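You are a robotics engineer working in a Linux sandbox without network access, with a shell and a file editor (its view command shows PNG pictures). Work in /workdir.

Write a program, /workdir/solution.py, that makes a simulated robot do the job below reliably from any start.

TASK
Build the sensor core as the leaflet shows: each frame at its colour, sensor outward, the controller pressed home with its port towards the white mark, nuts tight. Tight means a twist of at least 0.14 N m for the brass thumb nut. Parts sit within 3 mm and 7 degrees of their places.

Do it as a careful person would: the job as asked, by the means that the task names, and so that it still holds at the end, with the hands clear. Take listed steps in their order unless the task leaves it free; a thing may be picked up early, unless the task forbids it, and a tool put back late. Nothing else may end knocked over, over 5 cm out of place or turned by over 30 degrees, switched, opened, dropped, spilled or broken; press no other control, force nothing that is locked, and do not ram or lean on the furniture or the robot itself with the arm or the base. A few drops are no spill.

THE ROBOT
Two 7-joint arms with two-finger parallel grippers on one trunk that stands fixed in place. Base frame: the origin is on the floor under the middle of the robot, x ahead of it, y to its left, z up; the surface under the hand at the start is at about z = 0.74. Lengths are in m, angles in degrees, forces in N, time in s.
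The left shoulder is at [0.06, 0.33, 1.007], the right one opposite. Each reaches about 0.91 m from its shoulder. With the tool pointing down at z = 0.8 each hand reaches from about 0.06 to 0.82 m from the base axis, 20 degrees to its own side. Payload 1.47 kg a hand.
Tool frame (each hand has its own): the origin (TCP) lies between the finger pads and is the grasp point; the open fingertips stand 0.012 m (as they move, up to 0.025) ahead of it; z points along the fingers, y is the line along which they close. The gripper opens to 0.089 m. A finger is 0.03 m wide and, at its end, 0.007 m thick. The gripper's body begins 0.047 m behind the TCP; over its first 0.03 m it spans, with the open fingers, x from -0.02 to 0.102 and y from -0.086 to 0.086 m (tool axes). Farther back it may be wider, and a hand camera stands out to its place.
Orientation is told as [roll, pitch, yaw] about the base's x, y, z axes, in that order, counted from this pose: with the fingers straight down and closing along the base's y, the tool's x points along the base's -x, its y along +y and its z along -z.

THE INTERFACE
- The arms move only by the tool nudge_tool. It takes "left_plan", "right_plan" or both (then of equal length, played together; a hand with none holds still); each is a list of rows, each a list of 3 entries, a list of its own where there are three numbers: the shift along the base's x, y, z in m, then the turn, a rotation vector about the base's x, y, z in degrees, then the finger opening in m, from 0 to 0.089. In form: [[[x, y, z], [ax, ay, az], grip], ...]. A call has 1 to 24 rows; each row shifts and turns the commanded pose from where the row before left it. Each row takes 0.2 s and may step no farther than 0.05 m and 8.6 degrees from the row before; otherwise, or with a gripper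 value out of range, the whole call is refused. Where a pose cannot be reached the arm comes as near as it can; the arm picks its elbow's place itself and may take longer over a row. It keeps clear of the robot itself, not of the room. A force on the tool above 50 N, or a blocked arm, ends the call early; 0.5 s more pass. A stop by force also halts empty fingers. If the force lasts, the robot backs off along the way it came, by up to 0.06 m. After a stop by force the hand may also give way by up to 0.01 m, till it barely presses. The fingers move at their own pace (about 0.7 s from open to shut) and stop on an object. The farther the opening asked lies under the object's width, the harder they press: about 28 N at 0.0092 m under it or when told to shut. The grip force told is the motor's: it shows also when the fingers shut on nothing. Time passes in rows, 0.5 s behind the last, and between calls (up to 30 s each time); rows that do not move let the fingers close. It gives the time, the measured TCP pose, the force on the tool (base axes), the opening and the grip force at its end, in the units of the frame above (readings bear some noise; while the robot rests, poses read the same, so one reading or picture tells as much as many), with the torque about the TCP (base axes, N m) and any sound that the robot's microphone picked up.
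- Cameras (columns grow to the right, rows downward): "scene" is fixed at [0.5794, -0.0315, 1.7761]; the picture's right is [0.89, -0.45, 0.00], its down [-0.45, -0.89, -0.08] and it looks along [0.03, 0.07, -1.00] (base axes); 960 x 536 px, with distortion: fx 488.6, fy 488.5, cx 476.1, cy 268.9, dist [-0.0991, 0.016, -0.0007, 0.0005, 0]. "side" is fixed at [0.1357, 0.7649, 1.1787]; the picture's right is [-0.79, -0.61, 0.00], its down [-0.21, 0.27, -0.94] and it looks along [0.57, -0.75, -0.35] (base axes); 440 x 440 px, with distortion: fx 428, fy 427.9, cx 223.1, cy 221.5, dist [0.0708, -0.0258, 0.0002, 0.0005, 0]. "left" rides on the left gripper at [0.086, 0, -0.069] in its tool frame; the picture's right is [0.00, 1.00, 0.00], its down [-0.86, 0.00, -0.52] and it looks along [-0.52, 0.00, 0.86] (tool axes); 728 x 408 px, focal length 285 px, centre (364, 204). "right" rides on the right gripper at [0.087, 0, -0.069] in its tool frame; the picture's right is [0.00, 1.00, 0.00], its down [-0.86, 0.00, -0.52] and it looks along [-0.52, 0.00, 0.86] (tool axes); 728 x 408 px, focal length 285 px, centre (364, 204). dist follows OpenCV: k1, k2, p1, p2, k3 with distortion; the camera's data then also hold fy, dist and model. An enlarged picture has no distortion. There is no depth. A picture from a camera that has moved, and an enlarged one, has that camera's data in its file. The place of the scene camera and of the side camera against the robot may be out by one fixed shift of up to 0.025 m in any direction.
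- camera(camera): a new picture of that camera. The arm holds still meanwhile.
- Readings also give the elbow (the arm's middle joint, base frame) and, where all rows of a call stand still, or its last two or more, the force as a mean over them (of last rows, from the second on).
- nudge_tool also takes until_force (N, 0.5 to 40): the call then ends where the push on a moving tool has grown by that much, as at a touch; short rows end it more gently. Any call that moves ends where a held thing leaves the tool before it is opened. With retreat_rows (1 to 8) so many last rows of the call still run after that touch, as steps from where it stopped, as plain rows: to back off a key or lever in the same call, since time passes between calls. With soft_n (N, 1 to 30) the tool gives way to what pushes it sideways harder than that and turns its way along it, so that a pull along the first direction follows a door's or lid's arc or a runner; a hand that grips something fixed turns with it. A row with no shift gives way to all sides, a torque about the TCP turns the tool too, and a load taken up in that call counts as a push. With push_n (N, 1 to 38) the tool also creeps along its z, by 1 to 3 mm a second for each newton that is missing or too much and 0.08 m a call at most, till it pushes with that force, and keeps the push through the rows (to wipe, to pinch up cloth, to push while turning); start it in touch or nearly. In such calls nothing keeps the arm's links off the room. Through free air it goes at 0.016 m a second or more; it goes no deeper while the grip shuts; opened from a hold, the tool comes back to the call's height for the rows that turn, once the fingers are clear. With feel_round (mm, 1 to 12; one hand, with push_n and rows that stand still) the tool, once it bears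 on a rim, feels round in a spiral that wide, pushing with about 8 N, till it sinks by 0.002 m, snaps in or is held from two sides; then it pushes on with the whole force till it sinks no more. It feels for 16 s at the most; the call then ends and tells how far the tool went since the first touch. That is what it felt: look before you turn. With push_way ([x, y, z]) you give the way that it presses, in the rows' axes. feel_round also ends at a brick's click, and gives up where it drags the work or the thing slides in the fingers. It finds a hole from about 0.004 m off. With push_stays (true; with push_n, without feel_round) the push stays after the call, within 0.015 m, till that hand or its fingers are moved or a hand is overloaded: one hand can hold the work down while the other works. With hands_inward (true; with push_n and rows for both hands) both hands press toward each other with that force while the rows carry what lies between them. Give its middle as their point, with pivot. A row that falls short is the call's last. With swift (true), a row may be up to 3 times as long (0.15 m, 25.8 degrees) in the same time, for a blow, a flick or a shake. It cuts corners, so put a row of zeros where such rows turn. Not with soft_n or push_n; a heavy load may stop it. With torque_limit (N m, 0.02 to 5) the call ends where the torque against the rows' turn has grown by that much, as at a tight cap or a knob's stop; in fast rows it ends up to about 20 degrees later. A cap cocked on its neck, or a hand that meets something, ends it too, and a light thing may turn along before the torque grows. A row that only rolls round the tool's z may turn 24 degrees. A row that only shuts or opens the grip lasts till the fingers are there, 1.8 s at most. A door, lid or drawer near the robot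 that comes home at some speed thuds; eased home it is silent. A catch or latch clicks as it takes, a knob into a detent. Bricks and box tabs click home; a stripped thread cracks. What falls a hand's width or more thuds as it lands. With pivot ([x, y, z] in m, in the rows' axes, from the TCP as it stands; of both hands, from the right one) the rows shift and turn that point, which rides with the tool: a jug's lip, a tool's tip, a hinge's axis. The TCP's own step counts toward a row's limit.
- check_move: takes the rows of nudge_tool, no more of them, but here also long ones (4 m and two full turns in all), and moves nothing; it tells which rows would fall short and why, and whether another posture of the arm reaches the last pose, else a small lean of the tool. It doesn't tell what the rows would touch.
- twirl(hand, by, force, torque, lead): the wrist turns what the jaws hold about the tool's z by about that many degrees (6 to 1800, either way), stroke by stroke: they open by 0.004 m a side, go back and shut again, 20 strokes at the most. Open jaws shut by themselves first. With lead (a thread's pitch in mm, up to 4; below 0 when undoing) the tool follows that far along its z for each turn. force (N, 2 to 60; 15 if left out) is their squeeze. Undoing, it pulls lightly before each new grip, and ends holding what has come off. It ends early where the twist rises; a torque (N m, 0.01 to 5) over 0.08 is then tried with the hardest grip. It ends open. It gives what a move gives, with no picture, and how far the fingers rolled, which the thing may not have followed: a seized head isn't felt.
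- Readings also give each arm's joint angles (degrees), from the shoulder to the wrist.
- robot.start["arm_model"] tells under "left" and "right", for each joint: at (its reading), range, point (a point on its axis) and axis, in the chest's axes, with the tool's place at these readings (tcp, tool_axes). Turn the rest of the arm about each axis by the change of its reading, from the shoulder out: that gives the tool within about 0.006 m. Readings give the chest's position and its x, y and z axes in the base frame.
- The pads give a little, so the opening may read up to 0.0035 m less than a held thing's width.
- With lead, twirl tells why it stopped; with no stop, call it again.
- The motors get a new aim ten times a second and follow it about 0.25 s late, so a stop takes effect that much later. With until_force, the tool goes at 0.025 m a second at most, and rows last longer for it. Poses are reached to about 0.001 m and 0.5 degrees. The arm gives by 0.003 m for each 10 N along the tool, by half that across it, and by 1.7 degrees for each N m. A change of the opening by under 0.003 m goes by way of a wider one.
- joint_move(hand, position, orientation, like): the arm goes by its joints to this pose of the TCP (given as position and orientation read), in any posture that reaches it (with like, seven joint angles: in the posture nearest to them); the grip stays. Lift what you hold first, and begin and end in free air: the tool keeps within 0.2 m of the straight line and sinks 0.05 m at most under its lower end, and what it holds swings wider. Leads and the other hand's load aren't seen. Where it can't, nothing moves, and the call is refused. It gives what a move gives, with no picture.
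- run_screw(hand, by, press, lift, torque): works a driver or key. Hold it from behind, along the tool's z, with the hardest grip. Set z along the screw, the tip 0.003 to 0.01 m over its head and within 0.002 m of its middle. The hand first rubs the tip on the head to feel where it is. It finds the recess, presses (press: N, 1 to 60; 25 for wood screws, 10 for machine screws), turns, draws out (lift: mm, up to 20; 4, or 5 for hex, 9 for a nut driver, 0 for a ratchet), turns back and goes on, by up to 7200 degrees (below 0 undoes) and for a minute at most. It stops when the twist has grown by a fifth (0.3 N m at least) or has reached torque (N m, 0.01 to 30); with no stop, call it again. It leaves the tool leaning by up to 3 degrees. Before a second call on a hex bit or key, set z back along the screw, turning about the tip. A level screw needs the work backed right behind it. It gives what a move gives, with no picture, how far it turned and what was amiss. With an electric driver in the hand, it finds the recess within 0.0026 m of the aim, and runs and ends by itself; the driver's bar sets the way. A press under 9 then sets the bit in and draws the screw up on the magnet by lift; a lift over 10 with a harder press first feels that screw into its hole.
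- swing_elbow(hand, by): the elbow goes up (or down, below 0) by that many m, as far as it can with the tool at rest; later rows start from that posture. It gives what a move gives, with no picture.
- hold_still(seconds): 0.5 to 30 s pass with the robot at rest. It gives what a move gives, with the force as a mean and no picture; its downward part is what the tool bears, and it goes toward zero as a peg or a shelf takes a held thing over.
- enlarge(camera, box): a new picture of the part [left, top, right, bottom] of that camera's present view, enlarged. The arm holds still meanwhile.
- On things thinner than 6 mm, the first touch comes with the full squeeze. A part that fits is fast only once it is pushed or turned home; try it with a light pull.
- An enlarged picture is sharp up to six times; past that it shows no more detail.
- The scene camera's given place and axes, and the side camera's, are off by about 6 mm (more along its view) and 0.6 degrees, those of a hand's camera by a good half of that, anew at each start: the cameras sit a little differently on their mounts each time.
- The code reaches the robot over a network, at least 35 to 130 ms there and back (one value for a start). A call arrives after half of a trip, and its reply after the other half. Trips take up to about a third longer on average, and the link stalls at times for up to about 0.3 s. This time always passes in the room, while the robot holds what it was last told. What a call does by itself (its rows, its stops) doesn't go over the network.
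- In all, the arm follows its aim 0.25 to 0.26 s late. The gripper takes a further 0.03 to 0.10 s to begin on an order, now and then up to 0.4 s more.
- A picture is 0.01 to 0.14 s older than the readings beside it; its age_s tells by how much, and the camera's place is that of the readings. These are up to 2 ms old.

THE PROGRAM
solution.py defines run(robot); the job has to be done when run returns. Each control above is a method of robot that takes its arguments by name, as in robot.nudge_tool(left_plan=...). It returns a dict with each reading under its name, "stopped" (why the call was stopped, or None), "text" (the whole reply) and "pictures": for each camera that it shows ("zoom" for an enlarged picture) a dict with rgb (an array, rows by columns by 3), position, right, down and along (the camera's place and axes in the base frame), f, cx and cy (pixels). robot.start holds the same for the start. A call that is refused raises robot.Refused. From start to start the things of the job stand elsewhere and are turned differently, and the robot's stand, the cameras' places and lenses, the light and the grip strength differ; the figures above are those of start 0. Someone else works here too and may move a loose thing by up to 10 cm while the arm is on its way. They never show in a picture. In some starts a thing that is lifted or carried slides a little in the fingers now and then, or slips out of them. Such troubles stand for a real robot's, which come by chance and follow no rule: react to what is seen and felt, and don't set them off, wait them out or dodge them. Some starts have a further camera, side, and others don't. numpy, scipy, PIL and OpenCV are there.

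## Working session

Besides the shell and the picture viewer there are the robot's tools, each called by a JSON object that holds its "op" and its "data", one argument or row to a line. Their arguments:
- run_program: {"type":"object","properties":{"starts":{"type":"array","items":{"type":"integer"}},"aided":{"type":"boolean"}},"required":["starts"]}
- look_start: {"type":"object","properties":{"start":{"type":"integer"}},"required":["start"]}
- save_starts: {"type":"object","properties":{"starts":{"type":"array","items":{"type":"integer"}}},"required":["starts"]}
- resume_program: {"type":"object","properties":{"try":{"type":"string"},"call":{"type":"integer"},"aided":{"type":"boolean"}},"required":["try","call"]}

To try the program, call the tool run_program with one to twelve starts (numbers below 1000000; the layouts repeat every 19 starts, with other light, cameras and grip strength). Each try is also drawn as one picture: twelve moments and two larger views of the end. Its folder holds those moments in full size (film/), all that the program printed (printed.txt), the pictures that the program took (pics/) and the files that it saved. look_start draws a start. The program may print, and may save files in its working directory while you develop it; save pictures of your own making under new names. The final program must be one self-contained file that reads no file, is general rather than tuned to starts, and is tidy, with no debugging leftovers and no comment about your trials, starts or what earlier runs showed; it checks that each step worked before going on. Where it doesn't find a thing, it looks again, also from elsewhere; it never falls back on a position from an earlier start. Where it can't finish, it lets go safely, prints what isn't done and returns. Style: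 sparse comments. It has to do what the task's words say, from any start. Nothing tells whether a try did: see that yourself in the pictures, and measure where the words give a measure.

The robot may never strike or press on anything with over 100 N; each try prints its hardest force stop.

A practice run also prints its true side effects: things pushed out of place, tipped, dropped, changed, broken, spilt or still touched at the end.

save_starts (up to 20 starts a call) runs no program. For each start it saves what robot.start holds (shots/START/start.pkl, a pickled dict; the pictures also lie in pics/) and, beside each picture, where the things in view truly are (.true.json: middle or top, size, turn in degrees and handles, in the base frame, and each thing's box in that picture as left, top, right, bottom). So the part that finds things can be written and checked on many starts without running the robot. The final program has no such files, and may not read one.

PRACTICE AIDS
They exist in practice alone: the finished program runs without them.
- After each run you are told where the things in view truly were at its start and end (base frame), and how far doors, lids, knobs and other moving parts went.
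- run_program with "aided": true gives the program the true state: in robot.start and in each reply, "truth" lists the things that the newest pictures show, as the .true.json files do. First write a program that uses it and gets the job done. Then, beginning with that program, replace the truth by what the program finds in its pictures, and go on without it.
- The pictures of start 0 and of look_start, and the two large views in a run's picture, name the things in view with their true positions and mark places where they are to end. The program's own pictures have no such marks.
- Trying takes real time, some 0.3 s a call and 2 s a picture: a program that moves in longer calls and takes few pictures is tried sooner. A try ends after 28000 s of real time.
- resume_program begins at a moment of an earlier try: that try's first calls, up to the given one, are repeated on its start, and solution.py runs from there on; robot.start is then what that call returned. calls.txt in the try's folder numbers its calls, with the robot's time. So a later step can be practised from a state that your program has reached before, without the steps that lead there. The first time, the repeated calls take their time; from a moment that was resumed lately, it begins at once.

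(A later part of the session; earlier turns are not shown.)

```bash
cd /workdir && ls && wc -l src/*.py && cat src/g_hands.py
```

```text
__pycache__
cal0.py
calL3.pkl
calR3.pkl
calx.pkl
dbg.py
dev.py
e19.py
ed.py
fake.py
lib0.py
meas.py
mk
mkx
mont.py
mounts3.pkl
ortho.py
parts3.pkl
pics
pz.py
r3.pkl
runs
shots
solution.py
src
src_018
src_v1
st.py
start0
t1.py
t10.py
t11.py
t12.py
t13.py
t14.py
t15.py
t16.py
t17.py
t18.py
t19.py
t2.py
t20.py
t21.py
t3.py
t4.py
t5.py
t6.py
t7.py
t8.py
t9.py
truth.py
v
worlds.pkl
worlds.py
x1.py
x2.py
x3.py
x4.py
x5.py
  245 src/a_geom.py
  202 src/b_models.py
  296 src/c_vision.py
  242 src/d_arm.py
  222 src/e_kinds.py
  339 src/f_bench.py
  247 src/g_hands.py
  336 src/h_build.py
 2129 total

# ---------------------------------------------------------------- handling things

SPARE, RELEASE = 14 * MM, 8 * MM
LEANS = (0, *(sign * lean for lean in (5, 10, 15, 21, 28, 36, 45, 60) for sign in (1, -1)))
STILL = np.zeros(3)


@dataclass(eq=False)
class Grasp:
    """`held` is the thing's pose in the tool frame."""
    arm: Arm
    pinch: Pinch
    held: np.ndarray
    cost: float


def lean_of(T):
    return between(T[:3, 2], -EZ)


def hand_points(T, opening):
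    points = apply(T, hand_shape(round(min(opening, OPEN) / MM)).skin)
    return points[points[:, 2] < TABLE + 0.16]


def strain(arm, T):
    return 40 * max(0, arm.stretch(T) - 0.4)


class Handler(Bench):
    """Picks things up and puts them down."""

    def __init__(self, robot):
        super().__init__(robot)
        self.tried = []

    def grasps(self, thing):
        """The ways in which a hand can reach round the thing as it lies, the plainest first."""
        height = self.ceiling(thing) - thing.corners[:, 2].min()
        pinches = [pinch for pinch in thing.kind.pinches if abs(thing.T[2, :3] @ pinch.across) < 0.15]
        ways = [(abs(lean) + 40 * (1 - share) + 2 * abs(aside) + pinch.cost, pinch, flip, lean, share, aside)
                for pinch, flip, lean, share, aside in product(pinches, (1, -1), LEANS, (1, 0.55, 0), (0, 5, -5, 10, -10))]
        for cost, pinch, flip, lean, share, aside in sorted(ways, key=lambda way: way[0]):
            y = flip * thing.T[:3, :3] @ pinch.across
            z = rot(y * lean) @ unit(y * y[2] - EZ)
            x = np.cross(y, z)
            tips = apply(thing.T, np.array(pinch.centre) * MM) + (z * pinch.depth * share + x * aside) * MM
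            T = pose(np.c_[x, y, z], tips - z * fingertip(pinch.width * MM))
            if apply(T, hand_shape(round(pinch.width)).corners)[:, 2].min() > TABLE + 0.0015:
                yield from (Grasp(arm, pinch, inv(T) @ thing.T, cost) for arm in self.arms if arm.works(T, height))

    def room(self, thing, grasp):
        """The open hand's distance from the other things, or -1 if it would be on the thing itself."""
        points = hand_points(thing.T @ inv(grasp.held), grasp.pinch.width * MM + SPARE)
        if thing.kind.shape.gap(apply(inv(thing.T), points)) < 0.001:
            return -1
        return self.clearance(points, thing)

    def target(self, arm, thing, pinch, held, step):
        """The best of the part's like seats for a hand that holds it so, with its cost; or None."""
        home, shape = self.core.T @ step.seat, thing.kind.shape
        lean = lean_of(home @ inv(held))
        if lean > step.lean + 1 or thing.kind is NUT and norm(apply(held, shape.middle)[:2]) > 0.003:
            return None
        height = max(step.entry * MM + 0.016, self.ceiling(thing) - apply(home, shape.corners)[:, 2].min())
        poses = [(seat, self.core.T @ seat @ inv(held)) for seat in step.seats()]
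        options = [(2 * lean + abs(arm.wrist(T) - 170) / 30 + strain(arm, T), seat, T)
                   for seat, T in poses if arm.works(T, height)]
        for cost, seat, T in sorted(options, key=lambda option: option[0]):
            if self.clearance(hand_points(T, pinch.width * MM + RELEASE), thing) > 0.001:
                return cost, seat
        return None

    def laying(self, kind, pinch, held):
        """The best way to lay down a thing held so: the cost, and the tool's pose over the origin."""
        if kind in FRAMES.values():
            return None
        options, hand = [], hand_shape(round(pinch.width))
        upright = np.degrees(np.arctan2(*(held[:3, :3] @ kind.rests[0][2, :3])[[0, 2]] * (1, -1)))
        for lean in (*range(-30, 71, 5), np.clip(upright, -30, 70)):
            T = pose(rot(EY * lean) @ DOWN)
            part = T @ held
            low = apply(part, kind.shape.corners)[:, 2].min()
            fall = max(0, low + 0.0015 - apply(T, hand.corners)[:, 2].min())
            off, rest = min(((kind.tipped(part, rest), rest) for rest in kind.stable), key=lambda option: option[0])
            if fall < 0.004 and off < kind.tipping(rest):
                cost = abs(lean) / 2 + 2 * off + 8000 * fall + 3 * kind.tipped(rest, kind.rests[0])
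                options.append((cost, shifted(T, (*-apply(part, kind.shape.middle)[:2], TABLE + fall - low))))
        return min(options, key=lambda option: option[0], default=None)

    def choose(self, thing, step):
        """A grasp that takes the thing to its seat, or else to where it can be gripped anew."""
        best = (np.inf, None)
        for detour in (0, 100):
            for grasp in self.grasps(thing):
                if grasp.cost + detour >= best[0]:
                    break
                onward = (self.laying(thing.kind, grasp.pinch, grasp.held) if detour
                          else self.target(grasp.arm, thing, grasp.pinch, grasp.held, step))
                if onward is None:
                    continue
                cost = grasp.cost + detour + onward[0] + strain(grasp.arm, thing.T @ inv(grasp.held))
                cost += 25 * sum(np.abs(grasp.held - held).max() < 0.1 for held in self.tried)
                if cost < best[0] and (room := self.room(thing, grasp)) > 0.0015:
                    best = min(best, (cost + 4000 * max(0, 0.008 - room), grasp), key=lambda option: option[0])
        if best[1] is None:
            raise Trouble(f"the {thing.kind.name} cannot be gripped where it lies")
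        note("grasp", best[1].arm.name, round(best[0]), best[1].cost, best[1].pinch, thing.T @ inv(best[1].held))  #dbg
        return best[1]

    def pick(self, thing, grasp):
        arm, pinch = grasp.arm, grasp.pinch
        self.park(self.other(arm))
        self.rise(arm)
        arm.fingers(pinch.width * MM + SPARE)
        self.travel(arm, self.above_all(arm, thing.T @ inv(grasp.held)))
        view = arm.view(around(thing.corners, 0.008))
        score, T = fit(thing.kind.shape, thing.T, [view], (1, 1, 0.01, 0.01, 0.01, 0.5),
                       hiders=self.near(thing.middle, 0.1, thing))
        note("before pick", score, (T - thing.T)[:3, 3] * 1e3)  #dbg
        snap("pick", [view], [Thing(thing.kind, T)])  #dbg
        if score < 0.3:
            raise Trouble(f"the {thing.kind.name} is no longer where it was")
        thing.T = T
        self.tried.append(grasp.held)
        goal, tips = thing.T @ inv(grasp.held), EZ * fingertip(pinch.width * MM)
        over = min(0.03, thing.corners[:, 2].max() + 0.006 - apply(goal, arm.hand[0].corners)[:, 2].min())
        stopped = arm.move(lifted(goal, over), step=0.01, until_force=8)
        if not stopped:
            arm.settle(lifted(goal, over), tips, 0.001)
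            stopped = arm.steer(*arm.miss(lifted(goal, 0.001), tips), tips, int(over / 0.003) + 1, until_force=6)
        if stopped and arm.miss(goal, tips)[0][2] < -0.002:
            raise Trouble(f"the fingers met something beside the {thing.kind.name}")
        arm.settle(goal, tips)
        note("at grasp", *arm.miss(goal, tips), arm.force)  #dbg
        arm.fingers(0)
        note("gripped", arm.gap * 1e3, arm.force)  #dbg
        if not -0.0045 < arm.gap - pinch.width * MM < 0.003 or arm.gap < 0.0006:
            raise Trouble(f"the fingers did not close on the {thing.kind.name}")
        held = inv(arm.T) @ thing.T
        across, centre = held[:3, :3] @ pinch.across, apply(held, np.array(pinch.centre) * MM)
        held = turned(held, np.degrees(np.cross(across, EY * np.sign(across[1]))), centre)
        arm.load, arm.pinch, arm.held = thing, pinch, shifted(held, -EY * centre[1])

    def lift(self, arm, height=0.025):
        stopped = arm.move(lifted(arm.aim, height), step=0.005, until_force=25)
        note("lifted", arm.gap * 1e3, arm.force)  #dbg
        self.check_hold(arm)
        if stopped:
            raise Trouble(f"the {arm.load.kind.name} does not come free")

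    def release(self, arm):
        arm.load.T = arm.T @ arm.held
        arm.load = None
        self.withdraw(arm, arm.pinch.width * MM + RELEASE)

    def withdraw(self, arm, opening):
        arm.fingers(opening)
        arm.move(lifted(arm.aim, 0.03), step=0.008)
        self.rise(arm)

    def lower(self, arm, goal):
        """Brings a held thing from just over the table down on to it and lets go."""
        self.check_hold(arm)
        arm.settle(lifted(goal, 0.015), within=0.0015)
        if not arm.steer(-EZ * 0.018, STILL, STILL, 12, until_force=4):
            arm.steer(-EZ * 0.004, STILL, STILL, 3, until_force=4)
        note("laid", *arm.miss(goal, np.zeros(3)), arm.force)  #dbg
        self.release(arm)

    def set_down(self, arm):
        """Lays the held thing on a free spot that both hands reach."""
        thing = arm.load
        laying = self.laying(thing.kind, arm.pinch, arm.held)
        if laying is None:
            raise Trouble(f"the {thing.kind.name} cannot be laid down")
        options = []
        for x, y in product(np.arange(0.36, 0.68, 0.02), np.arange(-0.36, 0.37, 0.02)):
            spot = np.array([x, y, TABLE + 0.005])
            room = self.clearance(spot + grid(thing.kind.shape.radius + 0.02, 0.008), thing)
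            if room > 0.004:
                far = max(norm(other.shoulder - spot) for other in self.arms)
                options.append((0.5 * norm(spot - thing.middle) + 3 * max(0, far - 0.66) - 6 * room, x, y))
        for _, x, y in sorted(options)[:80]:
            azimuth = heading((x, y, 0) - arm.shoulder)
            for wrist in (90, 60, 120, 270, 240, 300, 180, 35):
                T = pose(rz(azimuth + arm.side * wrist), (x, y, 0)) @ laying[1]
                if arm.works(T, 0.14) and self.clearance(hand_points(T, arm.gap + SPARE), thing) > 0.012:
                    self.travel(arm, lifted(T, 0.015))
                    return self.lower(arm, T)
        raise Trouble(f"there is no room to lay the {thing.kind.name} down")

    def core_site(self):
        """Where the base should stand for the hands to build on it; None if it does well where it is."""
        core = self.core
        posts = np.array([post.middle for post in self.loose(POSTS)])
        frames = [(step.seat, list(takewhile(lambda grasp: grasp.cost < 16, self.grasps(frame))))
                  for step in STEPS if step.kind in FRAMES.values() for frame in self.loose(step.kind)]

        def distant(T):
            rods = apply(T, np.c_[RODS, [0] * 4] * MM)
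            able = [a for a in self.arms if np.linalg.norm((rods - a.shoulder)[:, :2], axis=1).max() < 0.675]
            served = any(np.linalg.norm((posts - a.shoulder)[:, :2], axis=1).max() < 0.69 for a in able)
            return 0.12 * (2 - len(able)) + (not served)

        def awkward(T):
            return sum(not any(g.arm.works(T @ at(yaw=turn) @ seat @ inv(g.held), 0.11) for g in grasps)
                       for seat, grasps in frames for turn in (-12, 0, 12)) / 3

        best, options = (distant(core.T) + awkward(core.T), None), []
        for x, y, turn in product(np.arange(0.38, 0.62, 0.01), np.arange(-0.2, 0.21, 0.01), range(-45, 46, 15)):
            T = pose(rz(turn) @ core.T[:3, :3], (x, y, TABLE))
            options.append((distant(T) + 0.3 * norm(T[:3, 3] - core.T[:3, 3]) + abs(turn) / 4000 + 0.02, T))
        for cost, T in sorted(options, key=lambda option: option[0]):
            if cost >= best[0]:
                break
            room = self.clearance(apply(T, FOOT), core)
            cost += 3 * (0.03 - room)
            if room > 0.008 and cost < best[0]:
                best = min(best, (cost + awkward(T), T), key=lambda option: option[0])
        note("core to", best)  #dbg
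        return best[1]

    def place_core(self, arm):
        """Brings the base to where the hands can build on it, close over the table if the way is free."""
        core = self.core
        if not core.measured:
            self.find_core(arm)
        site = self.core_site()
        if site is None:
            return
        grasps = (grasp for hand in (arm, self.other(arm)) for grasp in self.grasps(core) if grasp.arm is hand
                  and hand.works(site @ inv(grasp.held), 0.13) and self.room(core, grasp) > 0.002)
        grasp = next(grasps, None)
        if grasp is None:
            raise Trouble("the base cannot be gripped where it stands")
        arm, core.measured = grasp.arm, False
        self.pick(core, grasp)
        self.lift(arm, 0.015)
        goal = site @ inv(arm.held)
        way = [np.vstack([hand_points(T, arm.gap), apply(lifted(T, -0.015) @ arm.held, FOOT)])
               for T in arm.line(arm.aim, lifted(goal, 0.015), 0.01)]
        if min(self.clearance(points, core) for points in way) < 0.004 or arm.move(lifted(goal, 0.015), step=0.015):
            self.check_hold(arm)
            self.travel(arm, lifted(goal, 0.015))
        self.lower(arm, goal)
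```

```bash
cd /workdir && cat src/h_build.py
```

```text
# ---------------------------------------------------------------- building

TIGHT = 0.22


class Builder(Handler):
    def watch(self, arm, thing, zoom):
        """A view of the core from the side, by the hand that is not at work."""
        eye, point, options = self.other(arm), thing.middle, []
        for azimuth, slant in product(range(50, 171, 15), (50, 62)):
            T = stance(point, eye.side * azimuth, 0.38, slant, 27)
            if eye.reaches(T) and (self.above_all(eye, T) == T).all():
                flat = abs(towards(eye.side * azimuth) @ arm.T[:3, 1])
                options.append((abs(azimuth - 100) / 90 + abs(slant - 62) / 100 + abs(flat - 0.75), T))
        if not options:
            return []
        T = min(options, key=lambda option: option[0])[1]
        if norm(eye.T[:3, 3] - T[:3, 3]) > 0.06:
            if eye.grip < OPEN:
                eye.fingers(OPEN)
            try:
                self.travel(eye, T)
            except Trouble:
                return []
        view = eye.view(zoom)
        view.hiders.append(arm.hand)
        return [view]

    def views(self, arm, thing):
        zoom = np.vstack([around(thing.corners, 0.01), self.core.corners])
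        return [arm.view(zoom), *self.watch(arm, thing, zoom)]

    def measure_core(self, views):
        kind = self.assembly()
        hiders = self.near(self.core.middle, 0.15, *(thing for thing in self.things if thing.seated))
        score, T = fit(kind.shape, self.core.T, views, LEVEL, hiders=hiders, reaches=(2.5, 1.6, 1.0, 0.6, 0.4))
        if score < 0.45:
            T = refined(kind, self.core.T, views, 0.012, range(-8, 9, 2), hiders).T
            score = agreement(kind.shape, T, views, hiders)
        note("core", round(score, 2), T, (T - self.core.T)[:3, 3] * 1e3)  #dbg
        self.core.measured = score > 0.35
        if not self.core.measured:
            snap("core", views, [Thing(kind, T)])  #dbg
            raise Trouble("the base is no longer where it was")
        self.move_core(T)

    def inspect(self, arm):
        """Measures the held thing and the core from both hands."""
        thing, shape = arm.load, arm.load.kind.shape
        self.check_hold(arm)
        views = self.views(arm, thing)
        self.check_hold(arm)
        self.measure_core(views)
        hiders, axes = self.near(thing.middle, 0.15, thing), arm.T[:3, :3]
        pivot = apply(thing.T, np.array(arm.pinch.centre) * MM)
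        fine = min(4, np.degrees(0.002 / shape.radius))
        score, T = 0, thing.T
        for turns, span in ((6, 0.012), (18, 0.02)):
            poses = [turned(thing.T, axes[:, 1] * fine * k, pivot) for k in range(-turns, turns + 1)]
            found = sweep(shape, poses, views, grid(span, 0.001, axes[:, 0], axes[:, 2]), 0.001, hiders, 2)
            score, T = max((fit(shape, P, views, (3, 0.4, 3, 1, 4, 1), axes, pivot, hiders)
                            for P in (T, *(P for _, P in found))), key=lambda f: f[0])
            if score > 0.45:
                break
        note("in hand", round(score, 2), apply(inv(arm.T), apply(T, np.array(arm.pinch.centre) * MM)) * 1e3 - apply(inv(arm.T), pivot) * 1e3, rotvec(T[:3, :3] @ thing.T[:3, :3].T) @ axes)  #dbg
        snap("held", views, [Thing(thing.kind, T), self.core])  #dbg
        if score < 0.35:
            raise Trouble(f"the {thing.kind.name} cannot be made out in the fingers")
        if thing.kind in FRAMES.values():
            T = max(T, T @ pose(rot(EY * 180)), key=lambda P: tint(shape, P, views, hiders) + 0.1 * (P is T))
        if thing.kind is NUT and between(T[:3, 2], -axes[:, 2]) < 6:
            T = turned(T, np.degrees(np.cross(axes[:, 2], T[:3, 2])), apply(T, shape.middle))
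        thing.T, arm.held = T, inv(arm.T) @ T
        for other in self.things:
            if thing.kind is CONTROLLER and other.kind is DECK:
                other.T = judged(DECK, other.T, views, [thing.body, self.core.body]).T

    def home(self, step, seat=None):
        """Where a part belongs; the controller goes by the deck, which has some play."""
        core = self.core.T
        if step.kind is CONTROLLER:
            core = next(thing.T for thing in self.things if thing.kind is DECK) @ inv(STEPS[2].seat)
        return core @ (step.seat if seat is None else seat)

    def sits(self, thing, step, high=1.6):
        """Whether the thing is in its place, or at most so many millimetres over it."""
        home = self.home(step)
        shift, turn = thing.middle - apply(home, thing.kind.shape.middle), (inv(home) @ thing.T)[:3, :3]
        note("  off", shift * 1e3, between(turn[:, 2], EZ), wrap(heading(turn[:, 0]), thing.kind.period))  #dbg
        return (norm(shift[:2]) < 0.002 and -0.0025 < shift[2] < high * MM
                and between(turn[:, 2], EZ) < 6 and abs(wrap(heading(turn[:, 0]), thing.kind.period)) < 6)

    def bring(self, arm, step):
        """Carries the held part over its seat and returns the seat; None if it cannot go there as it is held."""
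        for _ in range(3):
            target, held = self.target(arm, arm.load, arm.pinch, arm.held, step), arm.held
            if target is None:
                return None
            self.travel(arm, lifted(self.core.T @ target[1] @ inv(held), step.entry * MM + 0.016))
            self.inspect(arm)
            corners = arm.load.kind.shape.corners
            if np.abs(apply(held, corners) - apply(arm.held, corners)).max() < 0.003:
                return target[1]
        raise Trouble(f"the {arm.load.kind.name} keeps shifting in the fingers")

    def feel_in(self, arm, goal, foot, entry, deep):
        """Lowers a part from just above its fit till it is `deep` into it, sliding about where it bears on the rim."""
        tare, misses = arm.force, 0
        for _ in range(45):
            shift, turn = arm.miss(goal, foot)
            push = arm.force - tare
            note("  feel", round((entry + shift[2]) * 1e3, 1), shift[:2] * -1e3, turn, push)  #dbg
            if entry + shift[2] > deep:
                return
            misses += push[2] > 2.5
            aside = 0.35 * MM * np.sqrt(max(0, misses - 3)) * towards(137.5 * misses)
            sink = -1.2 * MM if push[2] < 2.5 else 0 if push[2] < 6 else MM
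            arm.steer((0.8 * (shift + aside) + 0.1 * MM * push) * (1, 1, 0) + EZ * sink, turn, foot)
            self.check_hold(arm)
        raise Trouble(f"the {arm.load.kind.name} does not go in")

    def slide_home(self, arm, goal, foot, tare):
        """Follows the fit down, giving way sideways, till the part bears on its seat."""
        stride = 0.009
        for _ in range(25):
            shift, turn = arm.miss(goal, foot)
            push = arm.force - tare
            note("  slide", round(shift[2] * 1e3, 1), shift[:2] * -1e3, turn, push)  #dbg
            if push[2] > (5 if shift[2] > -0.002 else 12) or shift[2] > 0.01:
                return
            down = np.clip(-shift[2] - 0.002, 0.0015, stride)
            stopped = arm.steer((0.5 * shift + 0.12 * MM * push) * (1, 1, 0) - EZ * down, turn, foot,
                                int(down / 0.004) + 1, until_force=8)
            stride = 0.004 if stopped else min(2 * stride, 0.024)
            self.check_hold(arm)

    def plug(self, arm, goal, foot, entry):
        """Sets the pins squarely on their sockets and presses them in."""
        tare = arm.force
        for _ in range(40):
            shift, turn = arm.miss(goal, foot)
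            push = arm.force - tare
            note("  peck", round((entry + shift[2]) * 1e3, 1), shift[:2] * -1e3, turn, push)  #dbg
            square = norm(shift[:2]) < 0.5 * MM
            if square and (push[2] > 2.5 or entry + shift[2] > 0.002):
                break
            arm.steer(0.7 * shift * (1, 1, 0) + EZ * (1.5 * MM if push[2] > 2 else -MM), turn, foot)
        for _ in range(25):
            shift, turn = arm.miss(goal, foot)
            push = arm.force - tare
            note("  plug", round((entry + shift[2]) * 1e3, 1), shift[:2] * -1e3, turn, push, arm.read("torque"))  #dbg
            if push[2] > 15 or shift[2] > 0.001:
                break
            arm.steer(0.1 * MM * push * (1, 1, 0) - EZ * 0.002, turn, foot)

    def press(self, arm, home):
        """Presses the controller home with shut fingers."""
        tips = EZ * fingertip(0)
        goals = [tool(apply(home, np.array([-3, 0, 12.7]) * MM) + tips, heading(home[:3, 0]) + a) for a in (0, 180)]
        goal = min(goals, key=lambda T: abs(arm.wrist(T) - arm.wrist(arm.T)) + 500 * (not arm.reaches(T)))
        arm.fingers(0)
        self.travel(arm, lifted(goal, 0.012))
        arm.settle(lifted(goal, 0.007), tips, 0.001)
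        tare = arm.force
        for _ in range(14):
            shift, turn = arm.miss(goal, tips)
            push = arm.force - tare
            note("  press", shift * -1e3, push)  #dbg
            if push[2] > 24:
                break
            arm.steer(0.1 * MM * push * (1, 1, 0) - EZ * 0.003, turn, tips, 2)
        arm.steer(EZ * 0.03, STILL, tips, 4)
        self.rise(arm)
        arm.fingers(0.05)

    def start_nut(self, arm, goal, foot, entry, tare):
        """Lowers the nut over the rod's tip till it bears on the thread."""
        for _ in range(12):
            shift, turn = arm.miss(goal, foot)
            push = arm.force - tare
            note("  nut", round((entry + shift[2]) * 1e3, 1), shift[:2] * -1e3, turn, push)  #dbg
            if entry + shift[2] > 0.007:
                break
            if push[2] > 4:
                return
            arm.steer((0.5 * shift + 0.1 * MM * push) * (1, 1, 0) - EZ * 0.001, turn, foot)
            self.check_hold(arm)
        raise Trouble("the nut missed its rod")

    def tighten(self, arm, step):
        """Turns the nut in the fingers down its rod till it is tight."""
        nut, arm.load = arm.load, None
        for by in (900, 900, 720, 540):
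            reply = arm.call("twirl", hand=arm.name, by=by, lead=1, torque=TIGHT)
            note("twirl", arm.T, arm.wrist(arm.T), reply.get("fingers rolled"), reply["stopped"])  #dbg
            if reply["stopped"]:
                break
        nut.T, arm.aim = self.home(step), arm.T
        self.withdraw(arm, 0.034)
        if "torque asked for" not in (reply["stopped"] or ""):
            raise Trouble("the nut is not tight")

    def insert(self, arm, step, seat):
        thing, entry = arm.load, step.entry * MM
        goal = self.home(step, seat) @ inv(arm.held)
        foot = apply(arm.held, (0, -0.03, 0) if thing.kind in FRAMES.values() else STILL)
        arm.steer(*arm.miss(lifted(goal, entry + 0.003), foot), foot, 4, until_force=6)
        arm.settle(lifted(goal, entry + 0.002), foot)
        self.check_hold(arm)
        tare = arm.force
        if thing.kind is CONTROLLER:
            self.plug(arm, goal, foot, entry)
        elif thing.kind is NUT:
            self.feel_in(arm, goal, foot, entry, 0.002)
            self.start_nut(arm, goal, foot, entry, tare)
            return self.tighten(arm, step)
        else:
            self.feel_in(arm, goal, foot, entry, 0.003)
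            self.slide_home(arm, goal, foot, tare)
        self.release(arm)

    def confirm(self, arm, thing, step, high=1.6):
        """Makes sure that the thing is in its place, looking from other sides before it says no."""
        shape = thing.kind.shape
        for wrists in (None, ((60, 45), (170, 140, 300))):
            views = self.views(arm, thing) if wrists is None else [
                self.look(arm, thing.middle, side, 0.26, 35, around(self.core.corners, 0.015)) for side in wrists]
            self.measure_core(views)
            hiders = self.near(thing.middle, 0.15, thing)
            home = min((self.home(step, seat) for seat in step.seats()), key=lambda T: norm((T - thing.T)[:3, :3]))
            (_, raised), = sweep(shape, [home], views, np.outer(np.arange(30) * MM, EZ), MM, hiders, 1)
            score, T = max((fit(shape, P, views, (1.5, 1.5, 2, 2, 2, 2), hiders=hiders) for P in (home, raised, thing.T)),
                           key=lambda f: f[0])
            note("confirm", round(score, 2), T)  #dbg
            snap("confirm", views, [Thing(thing.kind, T), self.core])  #dbg
            if score > 0.3:
                thing.T = T
                if self.sits(thing, step, high):
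                    return
        raise Trouble(f"the {thing.kind.name} is not in its place")

    def attempt(self, step):
        """One go at a part, from wherever it now is; tells whether it is in."""
        kind, arm = step.kind, next((arm for arm in self.arms if arm.load), None)
        if not self.core.measured:
            self.find_core(self.other(arm) if arm else self.nearest(self.core.middle))
        thing = arm.load if arm else self.find(kind)
        begun = not arm and self.sits(thing, step, step.entry if kind in (NUT, CONTROLLER) else 1.6)
        if not arm and (kind is NUT or not begun):
            grasp = self.choose(thing, step)
            arm = grasp.arm
            self.pick(thing, grasp)
            if begun:
                self.tighten(arm, step)
            else:
                self.lift(arm)
        arm = arm or self.nearest(thing.middle)
        if arm.load:
            seat = self.bring(arm, step)
            if seat is None:
                self.set_down(arm)
                return False
            self.insert(arm, step, seat)
        if kind is CONTROLLER:
            self.confirm(arm, thing, step, step.entry + 1)
            self.press(arm, self.home(step))
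        self.confirm(arm, thing, step)
        thing.seated = True
        return True

    def recover(self, lay_down):
        """Gets the hands clear after a move that did not work."""
        for arm in self.arms:
            arm.aim = arm.T
            if arm.load and arm.holds:
                try:
                    self.lift(arm)
                    self.rise(arm)
                    if lay_down(arm.load):
                        self.set_down(arm)
                    continue
                except Trouble as trouble:
                    print(f"Also, {trouble}.")
                    if arm.load and arm.holds and arm.load.corners[:, 2].min() > self.ceiling(arm.load) - 0.01:
                        continue
            arm.load = None
            if arm.T[2, 3] < self.above_all(arm, arm.T)[2, 3] - 0.003:
                self.withdraw(arm, max(arm.grip, arm.gap + RELEASE))

    def persist(self, action, *arguments, tries=4):
        """Repeats an action till it goes through; a part is gripped anew after every second failure."""
        self.tried = []
        for count in range(tries):
            try:
                if action(*arguments) is not False:
                    return
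            except Trouble as trouble:
                print(f"Trying again: {trouble}.")
                note("TROUBLE", trouble)  #dbg
                self.recover(lambda thing: thing is self.core or count % 2 and thing.kind not in FRAMES.values())
        raise Lost("trying again did not help")

    def prepare(self):
        self.persist(self.survey)
        seen, arm = self.core.T, self.nearest(self.core.middle)
        self.persist(self.calibrate, arm)
        self.align_scene(seen)
        self.persist(self.sort_frames)
        self.persist(self.place_core, arm)
        self.persist(self.calibrate, self.other(arm))

    def finish(self):
        self.recover(lambda thing: True)
        for arm in self.arms:
            if not arm.load:
                self.park(arm)


def run(robot):
    builder, left = Builder(robot), list(STEPS)
    begin(builder)  #dbg
    try:
        builder.prepare()
        left = only(builder, left)  #dbg
        while left:
            note("==== step", left[0].kind.name)  #dbg
            builder.persist(builder.attempt, left[0], tries=9)
            left.pop(0)
    except (Lost, robot.Refused) as why:
        print(f"Stopped: {why}.")
    try:
        builder.finish()
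    except (Trouble, robot.Refused) as why:
        print(f"The hands are not parked: {why}.")
    print("Not done: " + ", ".join(step.kind.name for step in left) if left else "The sensor core is built.")
```

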